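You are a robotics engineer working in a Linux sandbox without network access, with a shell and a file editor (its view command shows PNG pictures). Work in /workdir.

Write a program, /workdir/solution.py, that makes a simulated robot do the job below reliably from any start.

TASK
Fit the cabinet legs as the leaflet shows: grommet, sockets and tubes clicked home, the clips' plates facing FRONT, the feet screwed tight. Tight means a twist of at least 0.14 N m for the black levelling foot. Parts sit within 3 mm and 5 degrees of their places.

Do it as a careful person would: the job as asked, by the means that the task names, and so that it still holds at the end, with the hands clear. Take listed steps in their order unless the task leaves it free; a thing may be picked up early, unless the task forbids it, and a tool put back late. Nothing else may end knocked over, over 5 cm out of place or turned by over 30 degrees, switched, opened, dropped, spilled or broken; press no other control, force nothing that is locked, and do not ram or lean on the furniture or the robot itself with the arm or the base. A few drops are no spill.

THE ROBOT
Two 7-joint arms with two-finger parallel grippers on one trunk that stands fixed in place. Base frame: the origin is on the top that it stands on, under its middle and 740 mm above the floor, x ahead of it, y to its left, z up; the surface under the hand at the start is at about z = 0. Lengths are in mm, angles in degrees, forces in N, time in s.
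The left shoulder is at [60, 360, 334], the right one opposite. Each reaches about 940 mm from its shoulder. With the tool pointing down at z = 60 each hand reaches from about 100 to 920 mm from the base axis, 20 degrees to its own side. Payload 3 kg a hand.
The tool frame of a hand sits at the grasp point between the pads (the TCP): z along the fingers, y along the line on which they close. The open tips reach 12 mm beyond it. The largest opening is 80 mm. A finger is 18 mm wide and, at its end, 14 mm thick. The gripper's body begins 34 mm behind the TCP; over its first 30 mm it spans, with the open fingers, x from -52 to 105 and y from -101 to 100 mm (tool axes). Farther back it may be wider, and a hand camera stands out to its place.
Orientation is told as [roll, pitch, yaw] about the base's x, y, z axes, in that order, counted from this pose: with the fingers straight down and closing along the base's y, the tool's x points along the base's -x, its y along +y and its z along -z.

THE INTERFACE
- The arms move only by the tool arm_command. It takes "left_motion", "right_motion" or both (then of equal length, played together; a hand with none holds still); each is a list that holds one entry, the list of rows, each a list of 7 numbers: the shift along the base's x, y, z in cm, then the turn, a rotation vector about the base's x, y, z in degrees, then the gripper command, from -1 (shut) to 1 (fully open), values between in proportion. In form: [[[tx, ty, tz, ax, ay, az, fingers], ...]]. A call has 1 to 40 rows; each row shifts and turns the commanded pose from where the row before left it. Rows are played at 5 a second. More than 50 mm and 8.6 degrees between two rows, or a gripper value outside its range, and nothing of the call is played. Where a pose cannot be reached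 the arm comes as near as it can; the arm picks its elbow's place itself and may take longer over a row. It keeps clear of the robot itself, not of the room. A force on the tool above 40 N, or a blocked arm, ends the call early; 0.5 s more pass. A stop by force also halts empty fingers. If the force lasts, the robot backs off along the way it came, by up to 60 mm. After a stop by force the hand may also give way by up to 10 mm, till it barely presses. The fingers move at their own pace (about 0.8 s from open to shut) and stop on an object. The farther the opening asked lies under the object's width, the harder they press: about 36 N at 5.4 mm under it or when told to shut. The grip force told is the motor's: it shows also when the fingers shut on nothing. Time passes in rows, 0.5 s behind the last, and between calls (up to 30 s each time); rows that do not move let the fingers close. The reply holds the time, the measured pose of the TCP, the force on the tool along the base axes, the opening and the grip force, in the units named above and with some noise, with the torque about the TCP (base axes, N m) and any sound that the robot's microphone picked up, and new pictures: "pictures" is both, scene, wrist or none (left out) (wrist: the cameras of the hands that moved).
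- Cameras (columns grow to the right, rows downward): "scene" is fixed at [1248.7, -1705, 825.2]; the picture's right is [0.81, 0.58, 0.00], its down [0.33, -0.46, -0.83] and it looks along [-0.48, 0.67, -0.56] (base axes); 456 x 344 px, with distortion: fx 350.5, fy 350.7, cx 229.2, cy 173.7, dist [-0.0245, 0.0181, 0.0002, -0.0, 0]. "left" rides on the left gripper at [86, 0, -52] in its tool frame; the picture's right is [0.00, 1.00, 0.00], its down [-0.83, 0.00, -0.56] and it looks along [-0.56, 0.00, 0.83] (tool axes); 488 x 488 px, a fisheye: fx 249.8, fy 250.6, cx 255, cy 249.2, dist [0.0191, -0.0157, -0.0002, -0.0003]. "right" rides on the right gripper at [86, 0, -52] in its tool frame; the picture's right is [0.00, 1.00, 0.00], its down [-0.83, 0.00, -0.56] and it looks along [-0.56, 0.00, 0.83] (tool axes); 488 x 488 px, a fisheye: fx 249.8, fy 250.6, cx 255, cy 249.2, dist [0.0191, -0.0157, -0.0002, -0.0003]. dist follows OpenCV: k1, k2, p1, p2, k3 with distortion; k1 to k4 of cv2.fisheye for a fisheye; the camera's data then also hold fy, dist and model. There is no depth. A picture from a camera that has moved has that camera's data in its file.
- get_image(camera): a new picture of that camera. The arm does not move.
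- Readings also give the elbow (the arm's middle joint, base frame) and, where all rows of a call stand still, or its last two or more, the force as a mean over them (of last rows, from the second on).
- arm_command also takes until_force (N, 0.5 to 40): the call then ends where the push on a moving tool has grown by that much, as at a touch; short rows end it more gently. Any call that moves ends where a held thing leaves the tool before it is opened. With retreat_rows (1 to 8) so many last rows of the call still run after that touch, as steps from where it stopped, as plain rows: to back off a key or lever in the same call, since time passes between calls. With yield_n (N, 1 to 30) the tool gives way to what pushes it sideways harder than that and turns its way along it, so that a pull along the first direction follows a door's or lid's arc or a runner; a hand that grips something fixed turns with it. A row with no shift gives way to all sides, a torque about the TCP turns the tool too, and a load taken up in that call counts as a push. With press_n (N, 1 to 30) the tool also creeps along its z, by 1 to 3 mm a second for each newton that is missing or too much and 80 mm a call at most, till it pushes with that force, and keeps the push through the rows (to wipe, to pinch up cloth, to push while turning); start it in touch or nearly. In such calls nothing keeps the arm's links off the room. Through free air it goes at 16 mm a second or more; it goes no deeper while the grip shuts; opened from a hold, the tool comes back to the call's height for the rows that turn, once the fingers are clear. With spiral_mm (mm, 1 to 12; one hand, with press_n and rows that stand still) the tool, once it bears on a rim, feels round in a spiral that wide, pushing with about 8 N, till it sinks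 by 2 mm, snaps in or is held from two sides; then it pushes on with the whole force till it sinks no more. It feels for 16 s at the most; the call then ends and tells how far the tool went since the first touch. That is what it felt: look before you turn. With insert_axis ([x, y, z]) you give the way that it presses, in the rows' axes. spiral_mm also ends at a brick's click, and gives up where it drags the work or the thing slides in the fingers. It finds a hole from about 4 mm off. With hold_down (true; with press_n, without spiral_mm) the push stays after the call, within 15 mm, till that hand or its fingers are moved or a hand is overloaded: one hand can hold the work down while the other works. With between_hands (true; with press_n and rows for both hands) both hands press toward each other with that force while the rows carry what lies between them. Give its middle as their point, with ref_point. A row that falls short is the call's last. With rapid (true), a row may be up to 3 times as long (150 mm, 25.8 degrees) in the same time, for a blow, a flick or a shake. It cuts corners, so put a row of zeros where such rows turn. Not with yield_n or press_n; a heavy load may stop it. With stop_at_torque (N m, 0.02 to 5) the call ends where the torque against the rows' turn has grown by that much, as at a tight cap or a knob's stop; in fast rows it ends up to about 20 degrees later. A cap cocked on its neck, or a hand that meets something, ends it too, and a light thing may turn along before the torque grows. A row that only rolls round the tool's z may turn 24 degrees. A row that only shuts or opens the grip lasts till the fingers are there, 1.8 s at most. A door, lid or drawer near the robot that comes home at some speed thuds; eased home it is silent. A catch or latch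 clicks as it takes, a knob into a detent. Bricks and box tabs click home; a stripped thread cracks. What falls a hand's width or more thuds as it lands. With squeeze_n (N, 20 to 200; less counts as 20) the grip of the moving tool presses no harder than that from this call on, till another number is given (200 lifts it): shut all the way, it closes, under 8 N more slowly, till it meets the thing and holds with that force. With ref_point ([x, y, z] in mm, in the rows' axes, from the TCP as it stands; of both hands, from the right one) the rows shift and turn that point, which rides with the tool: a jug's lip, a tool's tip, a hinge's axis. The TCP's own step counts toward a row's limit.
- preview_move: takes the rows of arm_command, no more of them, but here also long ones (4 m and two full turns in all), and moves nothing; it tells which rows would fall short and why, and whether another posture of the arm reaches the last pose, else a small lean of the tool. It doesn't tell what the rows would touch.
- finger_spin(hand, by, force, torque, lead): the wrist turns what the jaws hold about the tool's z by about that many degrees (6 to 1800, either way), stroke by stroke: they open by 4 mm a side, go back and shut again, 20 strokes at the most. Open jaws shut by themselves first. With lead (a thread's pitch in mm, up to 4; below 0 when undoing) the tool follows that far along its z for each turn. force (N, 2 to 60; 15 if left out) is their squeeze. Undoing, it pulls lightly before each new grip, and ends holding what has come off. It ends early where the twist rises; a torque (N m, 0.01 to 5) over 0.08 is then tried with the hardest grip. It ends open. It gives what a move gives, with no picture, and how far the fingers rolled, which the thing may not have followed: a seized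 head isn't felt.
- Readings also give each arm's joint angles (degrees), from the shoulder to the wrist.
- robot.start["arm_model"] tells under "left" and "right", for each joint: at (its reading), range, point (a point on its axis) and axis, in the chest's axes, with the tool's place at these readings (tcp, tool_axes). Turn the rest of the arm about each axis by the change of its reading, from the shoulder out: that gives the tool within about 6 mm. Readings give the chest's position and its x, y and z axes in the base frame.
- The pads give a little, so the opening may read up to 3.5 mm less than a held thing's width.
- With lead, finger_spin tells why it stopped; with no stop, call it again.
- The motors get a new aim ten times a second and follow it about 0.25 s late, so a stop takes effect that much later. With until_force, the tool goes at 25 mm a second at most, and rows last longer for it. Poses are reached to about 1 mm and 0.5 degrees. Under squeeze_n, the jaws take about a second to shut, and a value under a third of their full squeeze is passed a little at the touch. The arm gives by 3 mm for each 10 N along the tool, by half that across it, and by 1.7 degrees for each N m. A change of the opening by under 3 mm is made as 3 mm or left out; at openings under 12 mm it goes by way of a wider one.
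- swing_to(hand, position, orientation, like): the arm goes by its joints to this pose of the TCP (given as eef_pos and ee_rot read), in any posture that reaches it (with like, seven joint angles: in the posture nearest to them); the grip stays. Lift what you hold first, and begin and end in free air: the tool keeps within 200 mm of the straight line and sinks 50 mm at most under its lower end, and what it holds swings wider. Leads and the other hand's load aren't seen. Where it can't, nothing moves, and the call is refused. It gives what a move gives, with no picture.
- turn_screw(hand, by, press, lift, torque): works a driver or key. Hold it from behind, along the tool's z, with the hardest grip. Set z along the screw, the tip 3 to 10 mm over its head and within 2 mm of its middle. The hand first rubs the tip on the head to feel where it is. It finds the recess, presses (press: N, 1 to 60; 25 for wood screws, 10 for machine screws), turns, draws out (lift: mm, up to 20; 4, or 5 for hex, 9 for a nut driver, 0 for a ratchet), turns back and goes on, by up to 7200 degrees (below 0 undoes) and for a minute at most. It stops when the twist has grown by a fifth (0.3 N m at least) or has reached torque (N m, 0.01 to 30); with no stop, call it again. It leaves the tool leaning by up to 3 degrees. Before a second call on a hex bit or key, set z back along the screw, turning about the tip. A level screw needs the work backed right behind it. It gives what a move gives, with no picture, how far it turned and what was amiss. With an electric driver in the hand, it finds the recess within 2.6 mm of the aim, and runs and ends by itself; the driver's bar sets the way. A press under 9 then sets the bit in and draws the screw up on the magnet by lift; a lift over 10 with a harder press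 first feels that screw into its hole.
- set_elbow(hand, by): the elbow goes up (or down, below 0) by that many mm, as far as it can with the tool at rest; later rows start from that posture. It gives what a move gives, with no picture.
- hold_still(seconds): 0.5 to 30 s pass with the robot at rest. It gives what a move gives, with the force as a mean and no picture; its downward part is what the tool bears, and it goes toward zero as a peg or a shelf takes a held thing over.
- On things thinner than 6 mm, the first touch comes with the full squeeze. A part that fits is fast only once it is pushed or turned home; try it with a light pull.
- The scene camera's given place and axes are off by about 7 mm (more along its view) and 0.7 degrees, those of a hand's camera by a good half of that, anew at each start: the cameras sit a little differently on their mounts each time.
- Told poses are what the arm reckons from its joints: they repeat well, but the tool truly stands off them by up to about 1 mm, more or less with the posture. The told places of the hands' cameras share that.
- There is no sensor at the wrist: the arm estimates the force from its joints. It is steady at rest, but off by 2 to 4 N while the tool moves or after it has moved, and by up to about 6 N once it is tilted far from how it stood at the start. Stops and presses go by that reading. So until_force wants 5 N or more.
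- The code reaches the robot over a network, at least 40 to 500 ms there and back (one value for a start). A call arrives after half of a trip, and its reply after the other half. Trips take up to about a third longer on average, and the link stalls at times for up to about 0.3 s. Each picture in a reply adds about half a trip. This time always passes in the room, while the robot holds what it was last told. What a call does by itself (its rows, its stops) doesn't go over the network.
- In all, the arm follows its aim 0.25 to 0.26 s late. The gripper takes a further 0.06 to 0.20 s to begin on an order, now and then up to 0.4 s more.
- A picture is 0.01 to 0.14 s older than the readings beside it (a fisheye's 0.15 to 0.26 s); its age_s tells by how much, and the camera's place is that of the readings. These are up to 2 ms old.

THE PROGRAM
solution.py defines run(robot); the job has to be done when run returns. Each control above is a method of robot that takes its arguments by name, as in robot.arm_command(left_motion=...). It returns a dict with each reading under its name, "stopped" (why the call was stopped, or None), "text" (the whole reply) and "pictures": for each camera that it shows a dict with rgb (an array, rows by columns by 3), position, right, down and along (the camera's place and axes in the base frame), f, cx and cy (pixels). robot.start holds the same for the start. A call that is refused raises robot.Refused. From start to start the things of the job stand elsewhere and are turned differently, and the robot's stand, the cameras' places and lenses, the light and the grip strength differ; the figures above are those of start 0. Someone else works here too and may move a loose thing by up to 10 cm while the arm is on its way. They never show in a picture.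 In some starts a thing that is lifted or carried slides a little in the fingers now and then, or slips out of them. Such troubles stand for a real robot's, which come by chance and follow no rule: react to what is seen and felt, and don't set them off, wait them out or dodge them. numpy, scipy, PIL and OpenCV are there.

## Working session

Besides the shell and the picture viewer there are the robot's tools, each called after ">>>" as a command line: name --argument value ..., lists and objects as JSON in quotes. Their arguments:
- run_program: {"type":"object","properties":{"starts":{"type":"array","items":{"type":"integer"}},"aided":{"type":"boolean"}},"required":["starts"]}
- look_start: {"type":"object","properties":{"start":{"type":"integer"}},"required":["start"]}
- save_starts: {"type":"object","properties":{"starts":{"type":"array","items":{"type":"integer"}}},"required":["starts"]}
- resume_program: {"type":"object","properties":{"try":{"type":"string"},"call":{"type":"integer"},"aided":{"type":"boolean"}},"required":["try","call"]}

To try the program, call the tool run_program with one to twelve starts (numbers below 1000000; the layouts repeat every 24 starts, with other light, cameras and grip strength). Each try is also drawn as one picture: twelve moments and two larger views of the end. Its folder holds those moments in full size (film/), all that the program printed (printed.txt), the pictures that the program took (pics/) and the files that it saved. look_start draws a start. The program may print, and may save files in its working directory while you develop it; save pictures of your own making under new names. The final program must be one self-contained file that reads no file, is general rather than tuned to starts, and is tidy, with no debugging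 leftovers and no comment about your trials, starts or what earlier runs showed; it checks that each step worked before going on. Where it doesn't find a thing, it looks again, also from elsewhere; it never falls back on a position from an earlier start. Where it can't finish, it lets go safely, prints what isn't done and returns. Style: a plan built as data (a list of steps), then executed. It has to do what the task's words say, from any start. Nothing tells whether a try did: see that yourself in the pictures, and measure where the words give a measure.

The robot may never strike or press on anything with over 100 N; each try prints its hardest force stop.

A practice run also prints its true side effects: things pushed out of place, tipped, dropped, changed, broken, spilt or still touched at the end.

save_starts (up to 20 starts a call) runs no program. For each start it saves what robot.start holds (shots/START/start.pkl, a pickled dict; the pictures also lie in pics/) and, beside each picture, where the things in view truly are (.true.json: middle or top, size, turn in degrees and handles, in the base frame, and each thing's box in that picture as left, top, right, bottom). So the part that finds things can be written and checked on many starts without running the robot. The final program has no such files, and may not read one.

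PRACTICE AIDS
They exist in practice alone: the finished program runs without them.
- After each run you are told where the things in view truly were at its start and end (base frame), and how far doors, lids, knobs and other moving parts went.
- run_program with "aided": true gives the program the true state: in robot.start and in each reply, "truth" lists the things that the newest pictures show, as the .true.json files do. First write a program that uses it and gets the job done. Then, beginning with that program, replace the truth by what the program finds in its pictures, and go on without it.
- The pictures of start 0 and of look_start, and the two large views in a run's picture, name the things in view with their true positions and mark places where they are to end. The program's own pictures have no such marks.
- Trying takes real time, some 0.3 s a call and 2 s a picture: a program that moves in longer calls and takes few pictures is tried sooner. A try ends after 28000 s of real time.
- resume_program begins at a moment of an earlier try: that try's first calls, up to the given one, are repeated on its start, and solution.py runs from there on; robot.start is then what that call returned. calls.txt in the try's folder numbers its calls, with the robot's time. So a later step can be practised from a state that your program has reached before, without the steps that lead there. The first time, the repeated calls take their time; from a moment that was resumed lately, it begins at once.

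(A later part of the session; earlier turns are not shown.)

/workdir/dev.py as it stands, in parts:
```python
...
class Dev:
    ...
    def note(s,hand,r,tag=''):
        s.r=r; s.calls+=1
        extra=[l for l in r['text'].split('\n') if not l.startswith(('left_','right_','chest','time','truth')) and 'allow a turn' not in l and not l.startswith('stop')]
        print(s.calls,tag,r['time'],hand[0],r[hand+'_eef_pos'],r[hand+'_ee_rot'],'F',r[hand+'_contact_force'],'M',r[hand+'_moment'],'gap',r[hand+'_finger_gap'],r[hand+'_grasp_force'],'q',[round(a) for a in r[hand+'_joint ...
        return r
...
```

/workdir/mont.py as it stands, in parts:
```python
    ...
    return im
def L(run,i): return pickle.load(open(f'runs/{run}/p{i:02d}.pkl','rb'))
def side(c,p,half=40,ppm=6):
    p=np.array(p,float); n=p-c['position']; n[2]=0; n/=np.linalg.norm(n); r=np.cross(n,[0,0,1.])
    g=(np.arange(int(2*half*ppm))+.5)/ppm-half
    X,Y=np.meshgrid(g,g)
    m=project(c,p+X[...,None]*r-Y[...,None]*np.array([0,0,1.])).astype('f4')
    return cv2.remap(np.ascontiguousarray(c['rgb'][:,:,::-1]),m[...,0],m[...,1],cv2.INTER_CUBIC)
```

View /workdir/v/a.png

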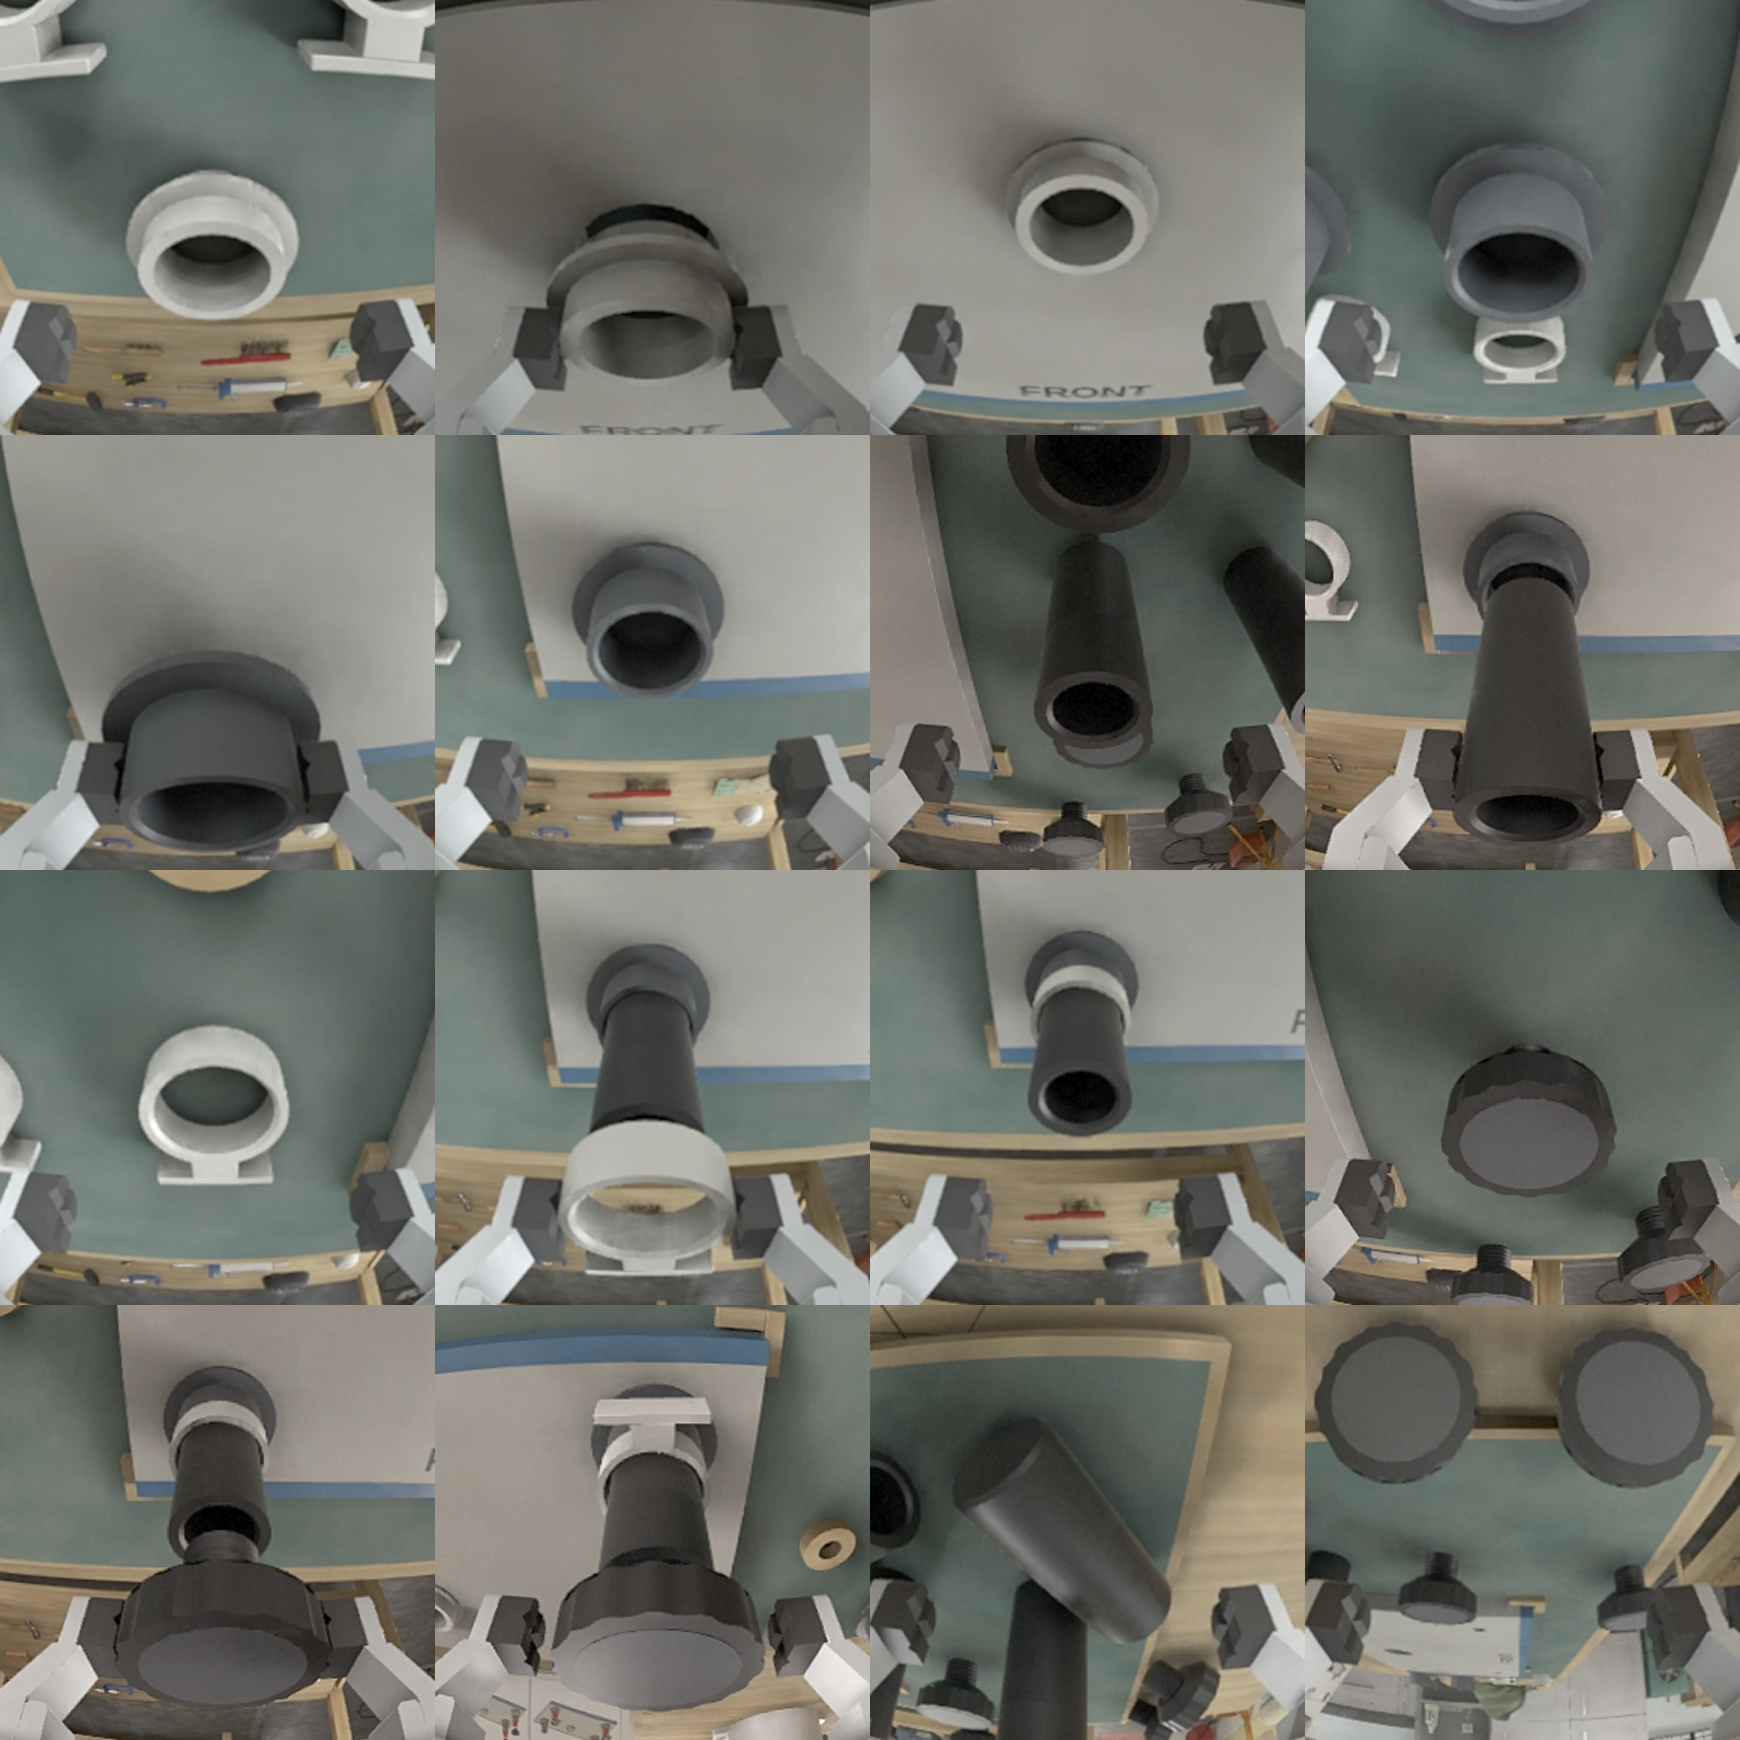

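```bash
mkdir -p /workdir/src; cd /workdir/src
cat > a_head.py <<'E'
"""Fits the cabinet legs as the leaflet shows: grommet, sockets, tubes, clips, feet.

Lengths are in mm, angles in degrees. A pose is a 4 x 4 matrix in the base frame. A part's own
frame has its origin in the middle of its lower end and z up its axis, as it stands when fitted.
"""
import itertools
from dataclasses import dataclass

import cv2
import numpy as np
from scipy.optimize import least_squares
from scipy.spatial.transform import Rotation

E
cat > b_shapes.py <<'E'

# ---------------------------------------------------------------------------- poses

UP = np.array([0.0, 0.0, 1.0])
FINGERS_DOWN = np.diag([-1.0, 1.0, -1.0])


def pose(position=(0, 0, 0), rotation=np.eye(3)):
    matrix = np.eye(4)
    matrix[:3, :3], matrix[:3, 3] = rotation, position
    return matrix


def turn(yaw=0.0, pitch=0.0, roll=0.0):
    return Rotation.from_euler("xyz", [roll, pitch, yaw], degrees=True).as_matrix()


def apply(frame, points):
    return np.asarray(points, float) @ frame[:3, :3].T + frame[:3, 3]


def inverse(frame):
    return pose(-frame[:3, :3].T @ frame[:3, 3], frame[:3, :3].T)


def shifted(frame, offset):
    return pose(frame[:3, 3] + offset, frame[:3, :3])


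def unit(vectors):
    return vectors / (np.linalg.norm(vectors, axis=-1, keepdims=True) + 1e-12)


def wrap(angle):
    return (angle + 180) % 360 - 180


def bearing(vector):
    return np.degrees(np.arctan2(vector[1], vector[0]))


def tilt_of(frame):
    return np.degrees(np.arccos(np.clip(frame[2, 2], -1, 1)))


def apart(a, b):
    """The level distance between two points."""
    return np.hypot(a[0] - b[0], a[1] - b[1])


def square_grid(reach, step):
    ticks = np.arange(-(reach // step), reach // step + 1) * step
    return np.array([(x, y, 0.0) for x in ticks for y in ticks])


def box_depth(points, low, high):
    """How deep the points lie in a box; below zero, how far outside it."""
    beyond = np.maximum(np.asarray(low) - points, points - np.asarray(high))
    return -np.linalg.norm(np.maximum(beyond, 0), axis=-1) - np.minimum(beyond.max(-1), 0)


def box_edges(low, high, spacing):
    """Points along the twelve edges of a box, and the edges' directions."""
    points, directions = [], []
    for axis in range(3):
        count = max(1, int((high[axis] - low[axis]) / spacing))
        spans = [(low[k], high[k]) for k in range(3)]
        spans[axis] = low[axis] + (np.arange(count) + 0.5) / count * (high[axis] - low[axis])
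        points += list(itertools.product(*spans))
        directions += [np.eye(3)[axis]] * 4 * count
    return np.array(points, float), np.array(directions)


# ---------------------------------------------------------------------------- the parts

class Shape:
    """A turned part, given by its (radius, height) profile, perhaps with boxes joined on.

    A third entry in a profile corner marks a rim that shows in pictures: 0 for any contrast,
    1 where the picture is lighter outside the rim, -1 where it is darker there.
    """

    MARGIN, CELL = 60.0, 0.25
    SIGHT_STEPS = np.cumsum(np.linspace(0.8, 5.0, 34))

    def __init__(self, name, profile, rest_tilts=(0,), pale=False, boxes=()):
        self.name, self.rest_tilts, self.pale, self.boxes = name, rest_tilts, pale, boxes
        self.profile = np.array([corner[:2] for corner in profile], float)
        self.radius, self.height = self.profile.max(0)
        self.middle = np.array([0, 0, self.height / 2])
        self.depths = self._depth_table()
        self.rims = self._rims([corner for corner in profile if len(corner) == 3])
        self.skin = self._skin()
        self.reach = np.linalg.norm(self.skin - self.middle, axis=1).max()

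    def _depth_table(self):
        size = ((self.profile.max(0) + 2 * self.MARGIN) / self.CELL).astype(int)
        solid = np.zeros(size[::-1], np.uint8)
        for mirror in (1, -1):
            corners = (self.profile * (mirror, 1) + self.MARGIN) / self.CELL
            cv2.fillPoly(solid, [np.round(corners).astype(np.int32)], 1)
        inside, outside = (cv2.distanceTransform(m, cv2.DIST_L2, 5) for m in (solid, 1 - solid))
        return (inside - outside - solid) * self.CELL

    def _rims(self, corners):
        points, directions, signs = [], [], []
        for radius, height, sign in corners:
            angles = np.linspace(0, 2 * np.pi, max(20, int(2 * radius)), endpoint=False)
            cos, sin, zero = np.cos(angles), np.sin(angles), 0 * angles
            points.append(np.stack([radius * cos, radius * sin, zero + height], 1))
            directions.append(np.stack([-sin, cos, zero], 1))
            signs.append(zero + sign)
        for low, high in self.boxes:
            on_edges, along_edges = box_edges(low, high, 2.5)
            points.append(on_edges)
            directions.append(along_edges)
            signs.append(np.zeros(len(on_edges)))
        return tuple(np.concatenate(column) for column in (points, directions, signs))

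    def _skin(self):
        """Points all over the outer surface."""
        points = [box_edges(low, high, 4.0)[0] for low, high in self.boxes]
        angles = np.linspace(0, 2 * np.pi, 16, endpoint=False)
        for first, second in zip(self.profile, self.profile[1:]):
            if second[1] > first[1]:
                for radius, height in np.linspace(first, second, 2 + int((second - first)[1] / 10)):
                    points.append(np.stack([radius * np.cos(angles), radius * np.sin(angles),
                                            np.full(16, height)], 1))
        return np.concatenate(points)

    def depth(self, points):
        """How deep points of the part's frame lie in it; below zero, how far outside."""
        rows, columns = self.depths.shape
        column = (np.hypot(points[..., 0], points[..., 1]) + self.MARGIN) / self.CELL
        row = (points[..., 2] + self.MARGIN) / self.CELL
        depth = self.depths[np.clip(row + 0.5, 0, rows - 1).astype(int),
                            np.clip(column + 0.5, 0, columns - 1).astype(int)]
        for low, high in self.boxes:
            depth = np.maximum(depth, box_depth(points, low, high))
        return depth

    def edges(self, eye):
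        """The edges that show from an eye in the part's frame: points, directions, signs."""
        points, directions, signs = ([column] for column in self.rims)
        off_axis, towards = np.hypot(eye[0], eye[1]) + 1e-9, np.arctan2(eye[1], eye[0])
        for first, second in zip(self.profile, self.profile[1:]):
            spread, rise = second - first
            if rise < 6:
                continue
            cosine = (first[0] + spread / rise * (eye[2] - first[1])) / off_axis
            if abs(cosine) < 0.97:
                line = np.linspace(first, second, int(rise / 2.5) + 2)[1:-1]
                for angle in (towards + np.arccos(cosine), towards - np.arccos(cosine)):
                    plane = np.array([[np.cos(angle), np.sin(angle), 0], UP])
                    points.append(line @ plane)
                    directions.append(np.tile(unit((second - first) @ plane), (len(line), 1)))
                    signs.append(np.zeros(len(line)))
        points, directions, signs = (np.concatenate(c) for c in (points, directions, signs))
        sights = points[:, None] + unit(eye - points)[:, None] * self.SIGHT_STEPS[:, None]
        shown = self.depth(sights).max(1) < 0.2
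        return points[shown], directions[shown], signs[shown]


def hole_shape(radius):
    return Shape("hole", [(radius, 0, 1), (radius, -1), (radius + 1, -1), (radius + 1, 0)])


GROMMET = Shape("grommet", [(17.5, 0, 1), (21.2, 0, 0), (21.2, 12), (28, 12, 0), (28, 15, 0),
                            (22.2, 15), (22.2, 26, 0), (17.5, 26, 1)],
                rest_tilts=(0, 62, 118, 180), pale=True)
SOCKET = Shape("socket", [(0, 0), (7, 0), (7, 9), (31, 9, 0), (31, 13, 0), (22.5, 13),
                          (22.5, 38, 0), (18.3, 38, 1), (18.3, 13), (0, 13)],
               rest_tilts=(0, 21, 109, 180))
TUBE = Shape("tube", [(0, 0), (18, 0, 0), (18, 88, 0), (12.5, 88, 1), (12.5, 60), (0, 60)],
             rest_tilts=(0, 90, 180))
CLIP = Shape("clip", [(18.5, 0, 1), (22.5, 0, 0), (22.5, 16, 0), (18.5, 16, 1)],
             pale=True, boxes=[((20, -8, 0), (32, 8, 16)), ((31, -20.5, 0), (35, 20.5, 16))])
FOOT = Shape("foot", [(0, 0), (11, 0, 0), (11, 18), (27, 26, 0), (27, 42, 0), (22, 42, -1), (0, 42)],
             rest_tilts=(0, 58, 70, 180))
PEG_HOLE, WASTE_HOLE = hole_shape(7.5), hole_shape(21.5)


@dataclass(eq=False)
class Thing:
    shape: Shape
    pose: np.ndarray
    support: float = 1.0

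    @property
    def middle(self):
        return apply(self.pose, self.shape.middle)

    @property
    def skin(self):
        return apply(self.pose, self.shape.skin)

    def depth(self, points):
        return self.shape.depth(apply(inverse(self.pose), points))

    def hides(self, points, eye):
        """Which of the points lie behind this thing, seen from the eye."""
        rays = unit(eye - points)
        nearest = ((self.middle - points) * rays).sum(1)
        steps = np.maximum(nearest[:, None] + np.linspace(-1, 1, 31) * self.shape.reach, 3.0)
        return self.depth(points[:, None] + rays[:, None] * steps[..., None]).max(1) > -0.5

E
cat > c_view.py <<'E'

# ---------------------------------------------------------------------------- pictures

def finger_boxes(gap):
    """The fingers, as boxes in the tool's frame: the tips, and the wider links behind them."""
    boxes = []
    for half_width, near, far, back, front in ((9, 0, 14, -10, 12), (11, 2, 28, -34, -8)):
        near, far = gap / 2 + near, gap / 2 + far
        boxes += [((-half_width, near, back), (half_width, far, front)),
                  ((-half_width, -far, back), (half_width, -near, front))]
    return boxes


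class View:
    """A picture from a hand's fisheye camera, with where the camera and the tool were."""

    def __init__(self, picture, tool, gap, mount=np.eye(4)):
        self.tool, self.rgb = tool, picture["rgb"].astype(np.float32)
        axes = np.stack([picture[key] for key in ("right", "down", "along")], 1)
        self.told = pose(picture["position"], Rotation.from_matrix(axes).as_matrix())
        self.centre = np.array([picture["cx"], picture["cy"]])
        self.focal = np.array([picture["f"], picture["fy"]])
        self.bend = np.concatenate([[1.0], picture["dist"]])
        self.correct(mount)
        self.clear = self._clear_of_hand(gap)
        self.tone = cv2.GaussianBlur(np.log(self.rgb + 30), (0, 0), 0.7)
        across, down = (cv2.Sobel(self.tone, -1, *d, scale=1 / 8) for d in ((1, 0), (0, 1)))
        tensor = np.stack([(a * b).mean(2) for a, b in
                           ((across, across), (across, down), (down, down))], 2)
        self.grain = max(0.006, 1.5 * np.sqrt(np.median((tensor[..., 0] + tensor[..., 2])[self.clear])))
        tensor /= (tensor[..., 0] + tensor[..., 2] + (2 * self.grain) ** 2)[..., None]
        self.grain_field = cv2.GaussianBlur(
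            np.dstack([tensor[..., 0] - tensor[..., 2], 2 * tensor[..., 1]]), (0, 0), 1.0)

    def correct(self, mount):
        """Takes the camera to sit off its told place by this much."""
        self.camera = self.told @ mount
        self.eye, self.into_camera = self.camera[:3, 3], inverse(self.camera)

    def project(self, points):
        local = apply(self.into_camera, points)
        aside = np.hypot(local[..., 0], local[..., 1]) + 1e-9
        angle = np.arctan2(aside, local[..., 2])
        bent = angle * np.polyval(self.bend[::-1], np.minimum(angle, 1.3) ** 2)
        return self.centre + self.focal * local[..., :2] * (bent / aside)[..., None]

    def _clear_of_hand(self, gap):
        clear = np.zeros(self.rgb.shape[:2], np.uint8)
        cv2.circle(clear, tuple(int(c) for c in self.centre), int(self.focal[0]), 1, -1)
        for low, high in finger_boxes(gap):
            corners = self.project(apply(self.tool, box_edges(low, high, 2.0)[0]))
            cv2.fillConvexPoly(clear, cv2.convexHull(corners.astype(np.int32)), 0)
        brow = self.project(apply(self.tool, [(30, y, -33) for y in range(-120, 121, 10)]))
        below = [brow[-1] + (0, 500), brow[0] + (0, 500)]
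        cv2.fillPoly(clear, [np.vstack([brow, below]).astype(np.int32)], 0)
        clear = cv2.erode(clear, np.ones((7, 7), np.uint8), borderType=cv2.BORDER_CONSTANT, borderValue=0)
        return clear.astype(bool)

    @staticmethod
    def at(image, pixels):
        """The nearest pixels of an image."""
        return image[np.clip(pixels[..., 1] + 0.5, 0, image.shape[0] - 1).astype(int),
                     np.clip(pixels[..., 0] + 0.5, 0, image.shape[1] - 1).astype(int)]

    def edges(self, thing, others=()):
        """The edges of a thing that should show: points, their normals in the picture, signs."""
        points, directions, signs = thing.shape.edges(apply(inverse(thing.pose), self.eye))
        points, directions = apply(thing.pose, points), directions @ thing.pose[:3, :3].T
        pixels = self.project(points)
        along = self.project(points + directions) - pixels
        normals = unit(along[:, ::-1] * (1, -1))
        outward = self.project(points + np.cross(directions, thing.pose[:3, 2])) - pixels
        signs = signs * np.sign((outward * normals).sum(1))
        shown = self.at(self.clear, pixels)
        for other in others:
            if other is not thing and shown.any():
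                shown[shown] = ~other.hides(points[shown], self.eye)
        return points[shown], normals[shown], signs[shown]

    def agreement(self, points, normals, offsets):
        """For each offset of an outline, the sum of how well the picture's edges follow it."""
        pixels = self.project(points + offsets[:, None])
        doubled = np.stack([normals[:, 0] ** 2 - normals[:, 1] ** 2, 2 * normals.prod(1)], 1)
        seen = self.at(self.clear, pixels)
        return ((self.at(self.grain_field, pixels) * doubled).sum(2) * seen).sum(1), seen.sum(1)

    def find_edges(self, points, normals, signs, window):
        """The nearest edge along each normal: its pixel, and how sure it is (0 to 1)."""
        pixels = self.project(points)
        steps = np.arange(-window - 1, window + 1.01, 0.5)
        lines = pixels[:, None] + normals[:, None] * steps[:, None]
        aside = normals[:, None, ::-1] * (1, -1)
        tones = sum(cv2.remap(self.tone, (lines + k * aside).astype(np.float32), None, cv2.INTER_LINEAR)
                    for k in (-1.5, 0, 1.5)) / 3
        slopes = tones[:, 2:] - tones[:, :-2]
        strength = np.sqrt((slopes ** 2).mean(2)) * (slopes.sum(2) * signs[:, None] >= 0)
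        before, here, after = strength[:, :-2], strength[:, 1:-1], strength[:, 2:]
        sure = here ** 2 / (here ** 2 + (1.5 * self.grain) ** 2) * ((here >= before) & (here > after))
        merit = sure * np.sqrt(here) * np.exp(-0.5 * (steps[2:-2] / (0.6 * window)) ** 2)
        best = np.arange(len(points)), merit.argmax(1)
        between = 0.25 * (before - after)[best] / np.minimum((before - 2 * here + after)[best], -1e-9)
        distance = steps[2:-2][best[1]] + np.clip(between, -0.25, 0.25)
        return pixels + normals * distance[:, None], sure[best]


def refine(thing, views, freedom, others=(), axes=np.eye(3), windows=(4, 3, 2, 2, 1.5, 1.5)):
    """Moves a thing's model onto the edges in the views, and says how much of it they support.

    The freedom is how far it may be off: three shifts and three turns about the given axes.
    """
    freedom = np.asarray(freedom, float) * np.repeat([1, np.pi / 180], 3)
    current, moved, support = Thing(thing.shape, thing.pose), np.zeros(6), 0.0
    others = [other for other in others if other is not thing]
    for window in windows:
        normal_matrix, pull, agreed, total = np.eye(6), -moved, 0.0, 0
        for view in views:
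            points, normals, signs = view.edges(current, others)
            if len(points) == 0:
                continue
            found, sure = view.find_edges(points, normals, signs, window)
            pixels = view.project(points)
            misses = ((found - pixels) * normals).sum(1)
            slopes = np.stack([((view.project(points + 0.1 * axis) - pixels) * normals).sum(1) * 10
                               for axis in np.eye(3)], 1)
            jacobian = np.hstack([slopes @ axes, np.cross(points - current.middle, slopes) @ axes]) * freedom
            weights = sure / (1 + (misses / (0.4 * window)) ** 2)
            normal_matrix += jacobian.T @ (jacobian * weights[:, None])
            pull = pull + jacobian.T @ (weights * misses)
            agreed += (sure * np.exp(-0.5 * (misses / 0.9) ** 2)).sum()
            total += len(points)
        step = np.linalg.solve(normal_matrix, pull)
        moved, step, support = moved + step, step * freedom, agreed / max(total, 15)
        rotation = Rotation.from_rotvec(axes @ step[3:]).as_matrix() @ current.pose[:3, :3]
        origin = current.middle + axes @ step[:3] - rotation @ thing.shape.middle
        current = Thing(thing.shape, pose(origin, rotation), support)
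    return current


def best_offset(thing, views, offsets, others=()):
    """The thing, shifted by that one of the offsets at which the edges follow it best."""
    sums = [view.agreement(*view.edges(thing, others)[:2], offsets) for view in views]
    scores = sum(agreed for agreed, _ in sums) / (sum(count for _, count in sums) + 10)
    return Thing(thing.shape, shifted(thing.pose, offsets[scores.argmax()]), scores.max())

E
cat > d_bench.py <<'E'

# ---------------------------------------------------------------------------- the bench

PANEL_TOP, BOARD_TOP = 27.0, 9.0
PANEL_HALF = np.array([135.0, 232.0])
BOARD_LOW, BOARD_HIGH = np.array([-155.0, -450.0]), np.array([225.0, 450.0])
HOLES = {"middle": (-60, 0), "right rear": (-82, -180), "right front": (82, -180),
         "left front": (82, 180), "left rear": (-82, 180)}


def hole_at(panel, place):
    return Thing(WASTE_HOLE if place == "middle" else PEG_HOLE, panel @ pose((*HOLES[place], 0)))


def ground(panel, points):
    """The height of the panel, the job board or the bench under each point."""
    local = apply(inverse(panel), points)[..., :2]
    on_board = ((local > BOARD_LOW) & (local < BOARD_HIGH)).all(-1)
    return np.where((np.abs(local) < PANEL_HALF).all(-1), PANEL_TOP, on_board * BOARD_TOP)


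def find_panel(view):
    """The panel's pose (x to its front) by its pattern of holes, or None."""
    cell, ticks = 2.0, np.arange(-600, 600, 2.0)
    origin = np.array([view.eye[0], view.eye[1], PANEL_TOP])
    pixels = view.project(origin + np.stack(np.meshgrid(ticks, ticks, [0.0], indexing="ij"), -1)[:, :, 0])
    light = view.at(view.tone.mean(2), pixels) * view.at(view.clear, pixels)

    def dark_spots(shape):
        inner = shape.profile[0, 0] / cell
        ring = np.zeros((2 * int(inner + 9) + 1,) * 2, np.uint8)
        cv2.circle(ring, (len(ring) // 2,) * 2, int(inner + 7), 1, 2)
        spots = np.clip(cv2.erode(light, ring) - cv2.GaussianBlur(light, (0, 0), inner / 2), 0, 0.4)
        return cv2.GaussianBlur(cv2.dilate(spots, np.ones((5, 5))), (0, 0), 1.5) / 0.4

    small, large = dark_spots(PEG_HOLE), dark_spots(WASTE_HOLE)
    cells = np.argwhere(large > 0.5)
    best_score, best = 0.7, None
    for yaw in np.arange(-180, 180, 1.0) if len(cells) else ():
        spans = [turn(yaw)[:2, :2] @ np.subtract(spot, HOLES["middle"]) / cell
                 for place, spot in HOLES.items() if place != "middle"]
        scores = (large[tuple(cells.T)] + sum(View.at(small, (cells + s)[:, ::-1]) for s in spans)) / 5
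        if scores.max() > best_score:
            waste = pose(origin + (*ticks[cells[scores.argmax()]], 0), turn(yaw))
            best_score, best = scores.max(), waste @ inverse(pose((*HOLES["middle"], 0)))
    return best


def calibrate(views, panel):
    """How the camera sits off its told place, and the panel's pose, from views of the holes.

    Also gives the root mean square of what stays unexplained, in pixels.
    """
    def unpack(values):
        mount = pose(values[:3], Rotation.from_rotvec(values[3:6], degrees=True).as_matrix())
        return mount, panel @ pose((*values[6:8], 0), turn(values[8]))

    def misses(values):
        mount, placed = unpack(values)
        for view in views:
            view.correct(mount)
        return np.concatenate([view.project(hole_at(placed, place).pose[:3, 3]) - pixel
                               for view, place, pixel in sightings] + [values * prior])

    values, prior = np.zeros(9), np.repeat([0.3 / 4, 0.3 / 0.5, 0.01], 3)
    for reach in (14, 4):
        mount, placed = unpack(values)
        sightings = []
        for view, place in itertools.product(views, HOLES):
            view.correct(mount)
            hole = hole_at(placed, place)
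            outline = view.project(hole.skin)
            if view.at(view.clear, outline).all() and unit(view.eye - hole.middle)[2] > 0.55:
                hole = refine(best_offset(hole, [view], square_grid(reach, 1.0)), [view], (3, 3, 0, 0, 0, 0))
                if hole.support > 0.5:
                    sightings.append((view, place, view.project(hole.pose[:3, 3])))
        if len(sightings) < 8:
            return np.eye(4), panel, np.inf
        values = least_squares(misses, values, loss="soft_l1", f_scale=0.4).x
    return *unpack(values), np.sqrt(np.mean(misses(values)[:-9] ** 2))

E
cat > ../build.sh <<'E'
#!/bin/bash
cd /workdir; cat src/[a-y]_*.py > sol.py
E
chmod +x ../build.sh; cd ..; ./build.sh
cat > off.py <<'E'
from sol import *
import pickle,time
np.set_printoptions(precision=2,suppress=True,linewidth=200)
def L(run,i): return pickle.load(open(f'runs/{run}/p{i:02d}.pkl','rb'))
def hand_of(c):
    r=c['reading']; return min(('left','right'),key=lambda h:np.linalg.norm(np.array(r[h+'_eef_pos'])-c['position']))
def V(c,mount=np.eye(4)):
    r=c['reading']; h=hand_of(c)
    a=r[h+'_ee_rot']
    v=View(c,pose(r[h+'_eef_pos'],turn(a[2],a[1],a[0])@FINGERS_DOWN),r[h+'_finger_gap'],mount); v.truth=c['truth']; v.hand=h
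    return v
def draw(v,things,scale=2,crop=None,mask=False,others=()):
    im=(255*(v.rgb[:,:,::-1]/255)**0.6).astype('u1')
    if mask: im[~v.clear]=(im[~v.clear]*0.6+np.array([80,0,0])).astype('u1')
    im=cv2.resize(im,None,fx=scale,fy=scale,interpolation=cv2.INTER_CUBIC)
    for t in things:
        p,n,s=v.edges(t,others)
        for q in v.project(p): cv2.circle(im,tuple(np.round(((q+.5)*scale-.5)*4).astype(int)),3,(0,0,255),-1,cv2.LINE_AA,2)
    if crop is not None:
        (cx,cy),h=crop; im=cv2.getRectSubPix(im,(int(2*h*scale),)*2,(float(cx*scale),float(cy*scale)))
    return im
def sheet(ims,cols,out='v/a.png'):
    h=max(i.shape[0] for i in ims); ims=[cv2.resize(i,(h,h)) if i.shape[:2]!=(h,h) else i for i in ims]
    while len(ims)%cols: ims.append(np.zeros_like(ims[0]))
    cv2.imwrite(out,np.vstack([np.hstack(ims[i:i+cols]) for i in range(0,len(ims),cols)]))
E
cat > t_cal.py <<'E'
from off import *
for s in (1,4,6,9):
    run=f'013_start{s}'
    for ids in ((0,1,2,3),(8,9,10,11)):
        vs=[V(L(run,i)) for i in ids]
        t=time.time(); P=find_panel(vs[0]); t1=time.time()
        m,P2,e=calibrate(vs,P)
        tr=[x['centre'] for x in vs[0].truth if 'panel' in x['name']]
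        print(s,P[:3,3],bearing(P[:3,0]),'->',P2[:3,3],round(bearing(P2[:3,0]),2),tr,'mount',m[:3,3],Rotation.from_matrix(m[:3,:3]).as_rotvec(degrees=True),'rms',round(e,2),'grain',round(vs[0].grain,4),round(t1-t,1),round(time.time()-t1,1))
E
python3 t_cal.py
```

```text
1 [479.7 -45.6  27. ] 0.0 -> [479.25 -39.87  27.  ] -0.11 [[480.0, -40.0, 18.0]] mount [ 4.37  0.14 -1.45] [-0.05  0.23 -0.02] rms 0.22 grain 0.0246 0.1 0.2
1 [474.2 -46.9  27. ] 0.0 -> [480.11 -40.04  27.  ] 0.08 [[480.0, -40.0, 18.0]] mount [3.72 2.28 5.36] [-0.21  0.41 -0.31] rms 0.2 grain 0.0165 0.1 0.2
4 [473.4   9.4  27. ] 0.0 -> [479.09  10.14  27.  ] -0.0 [[480.0, 10.0, 18.0]] mount [ 1.83  2.64 -5.2 ] [-0.81  0.02 -0.31] rms 0.15 grain 0.0202 0.1 0.2
4 [476.39   2.45  27.  ] 1.0 -> [480.09  10.    27.  ] 0.49 [[480.0, 10.0, 18.0]] mount [7.   3.08 1.23] [ 0.    0.17 -0.01] rms 0.29 grain 0.0181 0.1 0.2
6 [477.4 112.5  27. ] 0.0 -> [478.41 110.94  27.  ] 0.07 [[480.0, 110.0, 18.0]] mount [-0.04  0.94 -0.8 ] [-0.15 -0.1  -0.14] rms 0.12 grain 0.0211 0.1 0.1
6 [473.69 113.85  27.  ] 1.0 -> [480.49 110.76  27.  ] 0.32 [[480.0, 110.0, 18.0]] mount [-2.37  1.5   2.2 ] [-0.55 -0.17  0.22] rms 0.21 grain 0.015 0.1 0.2
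9 [478.  -91.1  27. ] 0.0 -> [481.87 -89.61  27.  ] 0.01 [[480.0, -90.0, 18.0]] mount [ 2.81 -1.04  7.83] [-0.14 -0.24 -0.28] rms 0.16 grain 0.0185 0.1 0.2
9 [481.8 -94.5  27. ] 0.0 -> [480.58 -89.97  27.  ] 0.26 [[480.0, -90.0, 18.0]] mount [ 0.39 -3.86 -0.16] [-0.29  0.3   0.26] rms 0.13 grain 0.0161 0.1 0.2
```

```bash
cd /workdir; cat > t_prof.py <<'E'
from off import *
SH={'grommet':GROMMET,'socket':SOCKET,'tube':TUBE,'clip':CLIP,'foot':FOOT}
def from_truth(t):
    for k,s in SH.items():
        if k in t['name']:
            R=turn(t['yaw']-90 if k=='clip' else 0)
            return Thing(s,pose(np.array(t['centre'])-s.middle-(R[:,0]*6 if k=='clip' else 0),R))
if __name__=='__main__':
  ims=[]
  for r,i,k in [('008_start2',0,'grommet'),('008_start2',4,'grommet'),('008_start2',8,'socket'),('008_start2',12,'socket'),('009_start2',0,'tube'),('009_start2',2,'tube'),('009_start2',6,'clip'),('009_start2',8,'clip'),('009_start2',12,'foot'),('009_start2',14,'foot'),('010_start2',15,'clip'),('008_start2',15,'socket')]:
    v=V(L(r,i)); t=min((t for t in v.truth if k in t['name']),key=lambda t:apart(t['centre'],v.tool[:3,3]))
    th=from_truth(t)
    b=best_offset(th,[v],square_grid(8,1))
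    f=refine(b,[v],(5,5,5,1,1,3),windows=(6,4,3,2,2,2,1.5,1.5))
    print(k,f.middle-th.middle,round(tilt_of(f.pose),1),round(f.support,2))
    ims.append(draw(v,[f],2.5,(v.project(f.middle),90),mask=True))
  sheet(ims,4)
E
python3 t_prof.py
```

```text
grommet [ 1.23 -0.02  2.81] 2.4 0.44
grommet [ 9.22  0.06 -0.56] 0.7 0.42
socket [ 0.64 -1.23  0.75] 0.6 0.43
socket [3.97 0.64 1.8 ] 0.9 0.51
tube [1.66 2.02 0.29] 0.2 0.72
tube [ 3.88  1.25 -0.89] 1.0 0.74
clip [4.64 1.01 2.66] 1.2 0.45
clip [2.48 0.64 2.17] 2.5 0.41
foot [1.82 1.57 0.68] 1.5 0.74
foot [4.54 1.74 0.13] 0.3 0.74
clip [ 0.45 -0.2   3.12] 0.4 0.54
socket [-0.15 -1.07  4.69] 1.4 0.68
```

View /workdir/v/a.png

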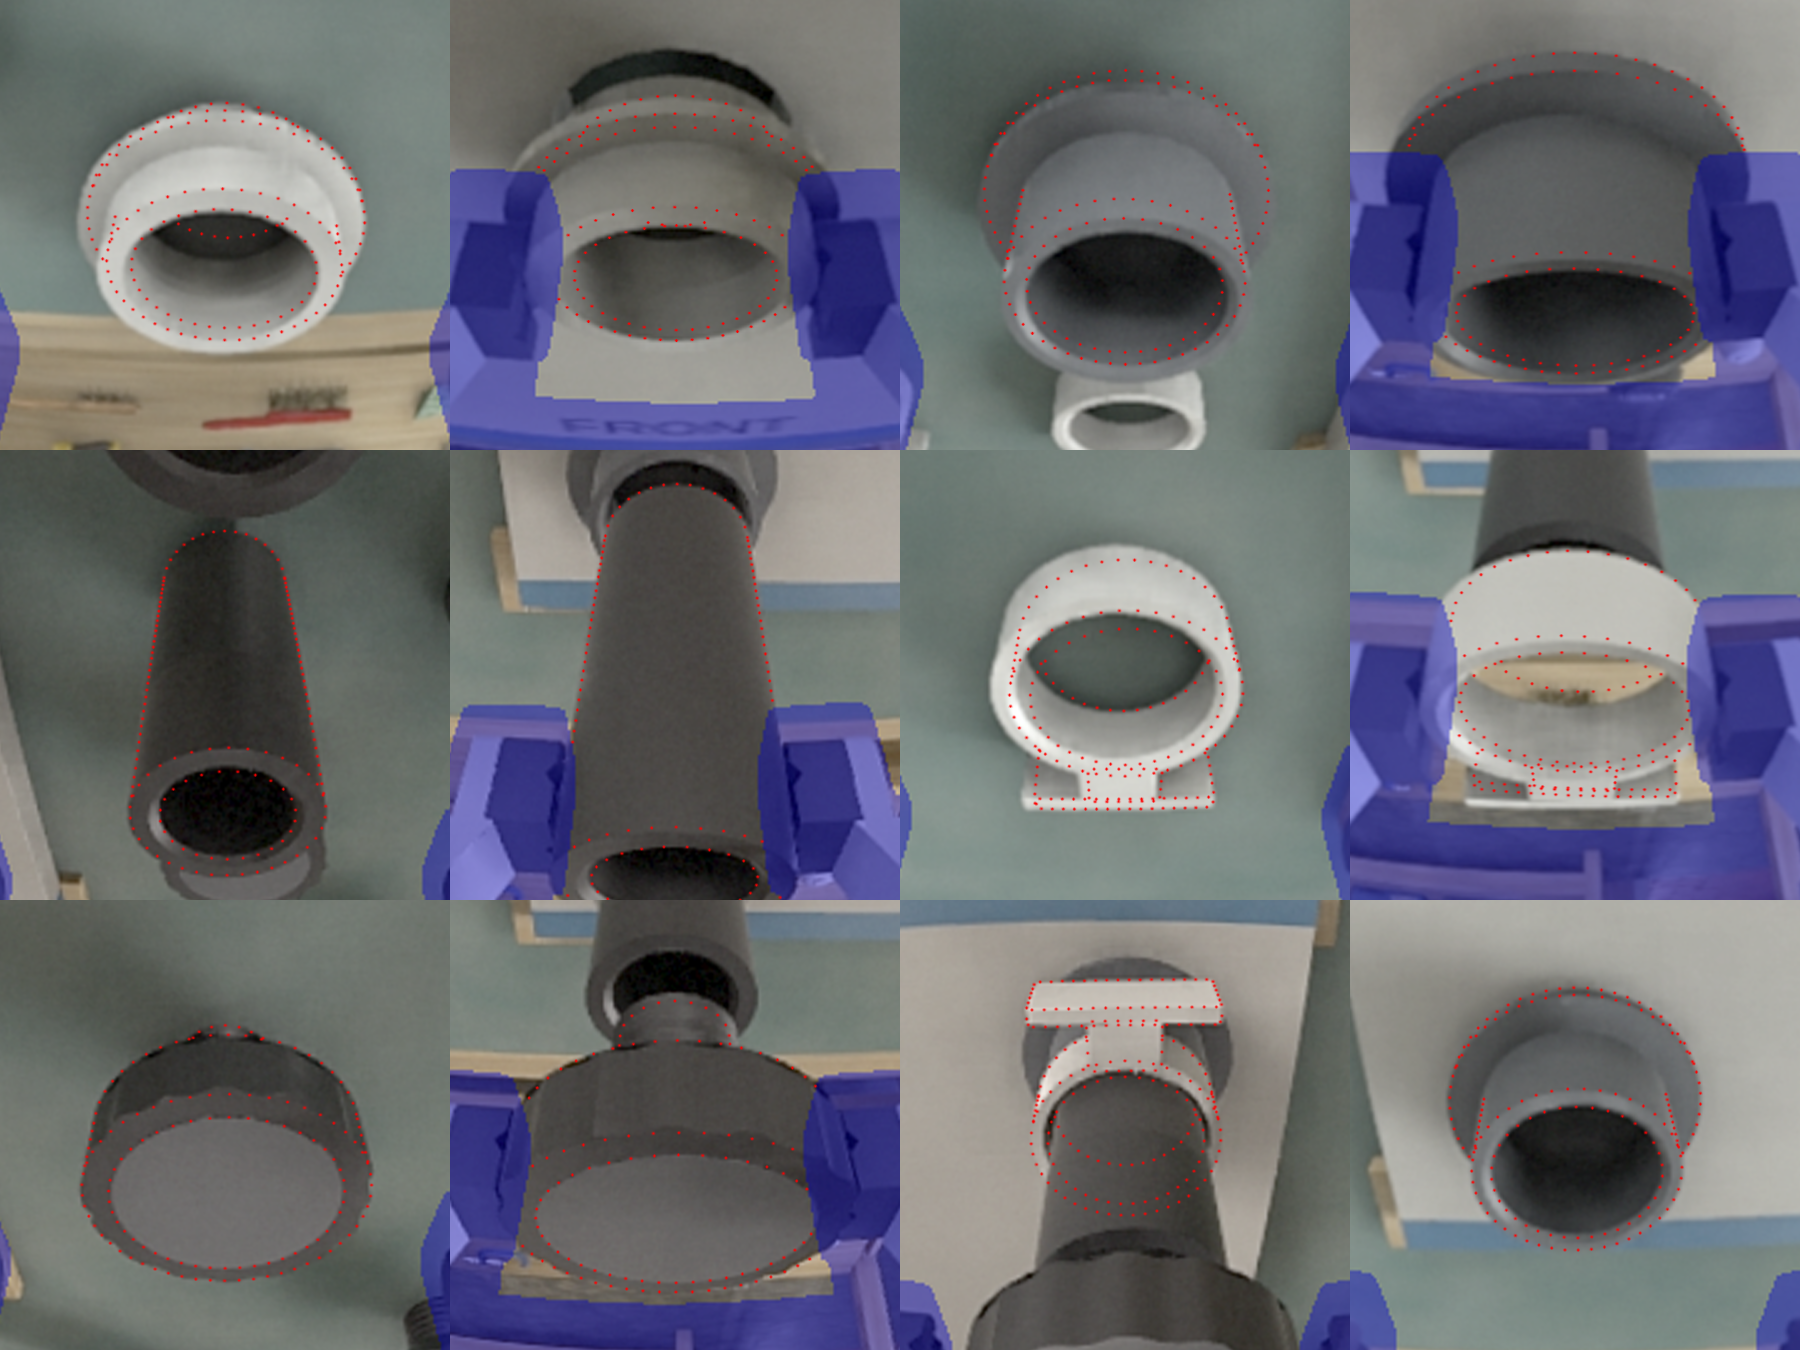

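```bash
cd /workdir; sed -i 's/(30, y, -33) for y in range(-120, 121, 10)/(0, y, -33) for y in range(-120, 121, 10)/' src/c_view.py; ./build.sh; cat > t_prof2.py <<'E'
from t_prof import *
def mounts(s):
    M={}
    for h,ids in (('right',(0,1,2,3)),('left',(8,9,10,11))):
        vs=[V(L(f'013_start{s}',i)) for i in ids]; M[h]=calibrate(vs,find_panel(vs[0]))[:2]
    return M
if __name__=='__main__':
  M=mounts(1); ims=[]
  for i,k,p in [(3,'grommet',(655,-390)),(2,'grommet',(655,-390)),(6,'grommet',(655,-390)),(4,'socket',(475,-345)),(1,'socket',(380,-345)),(5,'socket',(475,-345)),(2,'clip',(566,-345)),(6,'clip',(566,-345)),(3,'clip',(566,-445)),(11,'tube',(450,265)),(12,'tube',(450,350)),(9,'foot',(560,330))]:
    c=L('006_start1',i); v=V(c,M[hand_of(c)][0]); t=min((t for t in v.truth if k in t['name']),key=lambda t:apart(t['centre'],p))
    th=from_truth(t)
    b=best_offset(th,[v],square_grid(3,1))
    f=refine(b,[v],(5,5,.3,.2,.2,3))
    print(k,f.middle-th.middle,round(tilt_of(f.pose),1),round(f.support,2))
    ims.append(draw(v,[f],3,(v.project(f.middle),75),mask=True))
  sheet(ims,4)
E
python3 t_prof2.py
```

```text
grommet [-1.3   0.73  0.55] 0.1 0.68
grommet [-1.28  0.64  0.31] 0.0 0.73
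grommet [-0.53  1.    0.03] 0.1 0.67
socket [-0.49  0.43  0.11] 0.1 0.49
socket [-1.02  0.84 -0.19] 0.0 0.54
socket [-0.73 -3.7  -0.05] 0.0 0.56
clip [-1.04  0.45  0.27] 0.1 0.63
clip [-0.42  1.65  0.02] 0.1 0.66
clip [-1.04  1.3   0.33] 0.1 0.63
tube [-0.56 -0.36 -0.18] 0.1 0.62
tube [ 0.77 -0.3  -0.1 ] 0.3 0.58
foot [-0.4  -0.92 -0.09] 0.1 0.61
```

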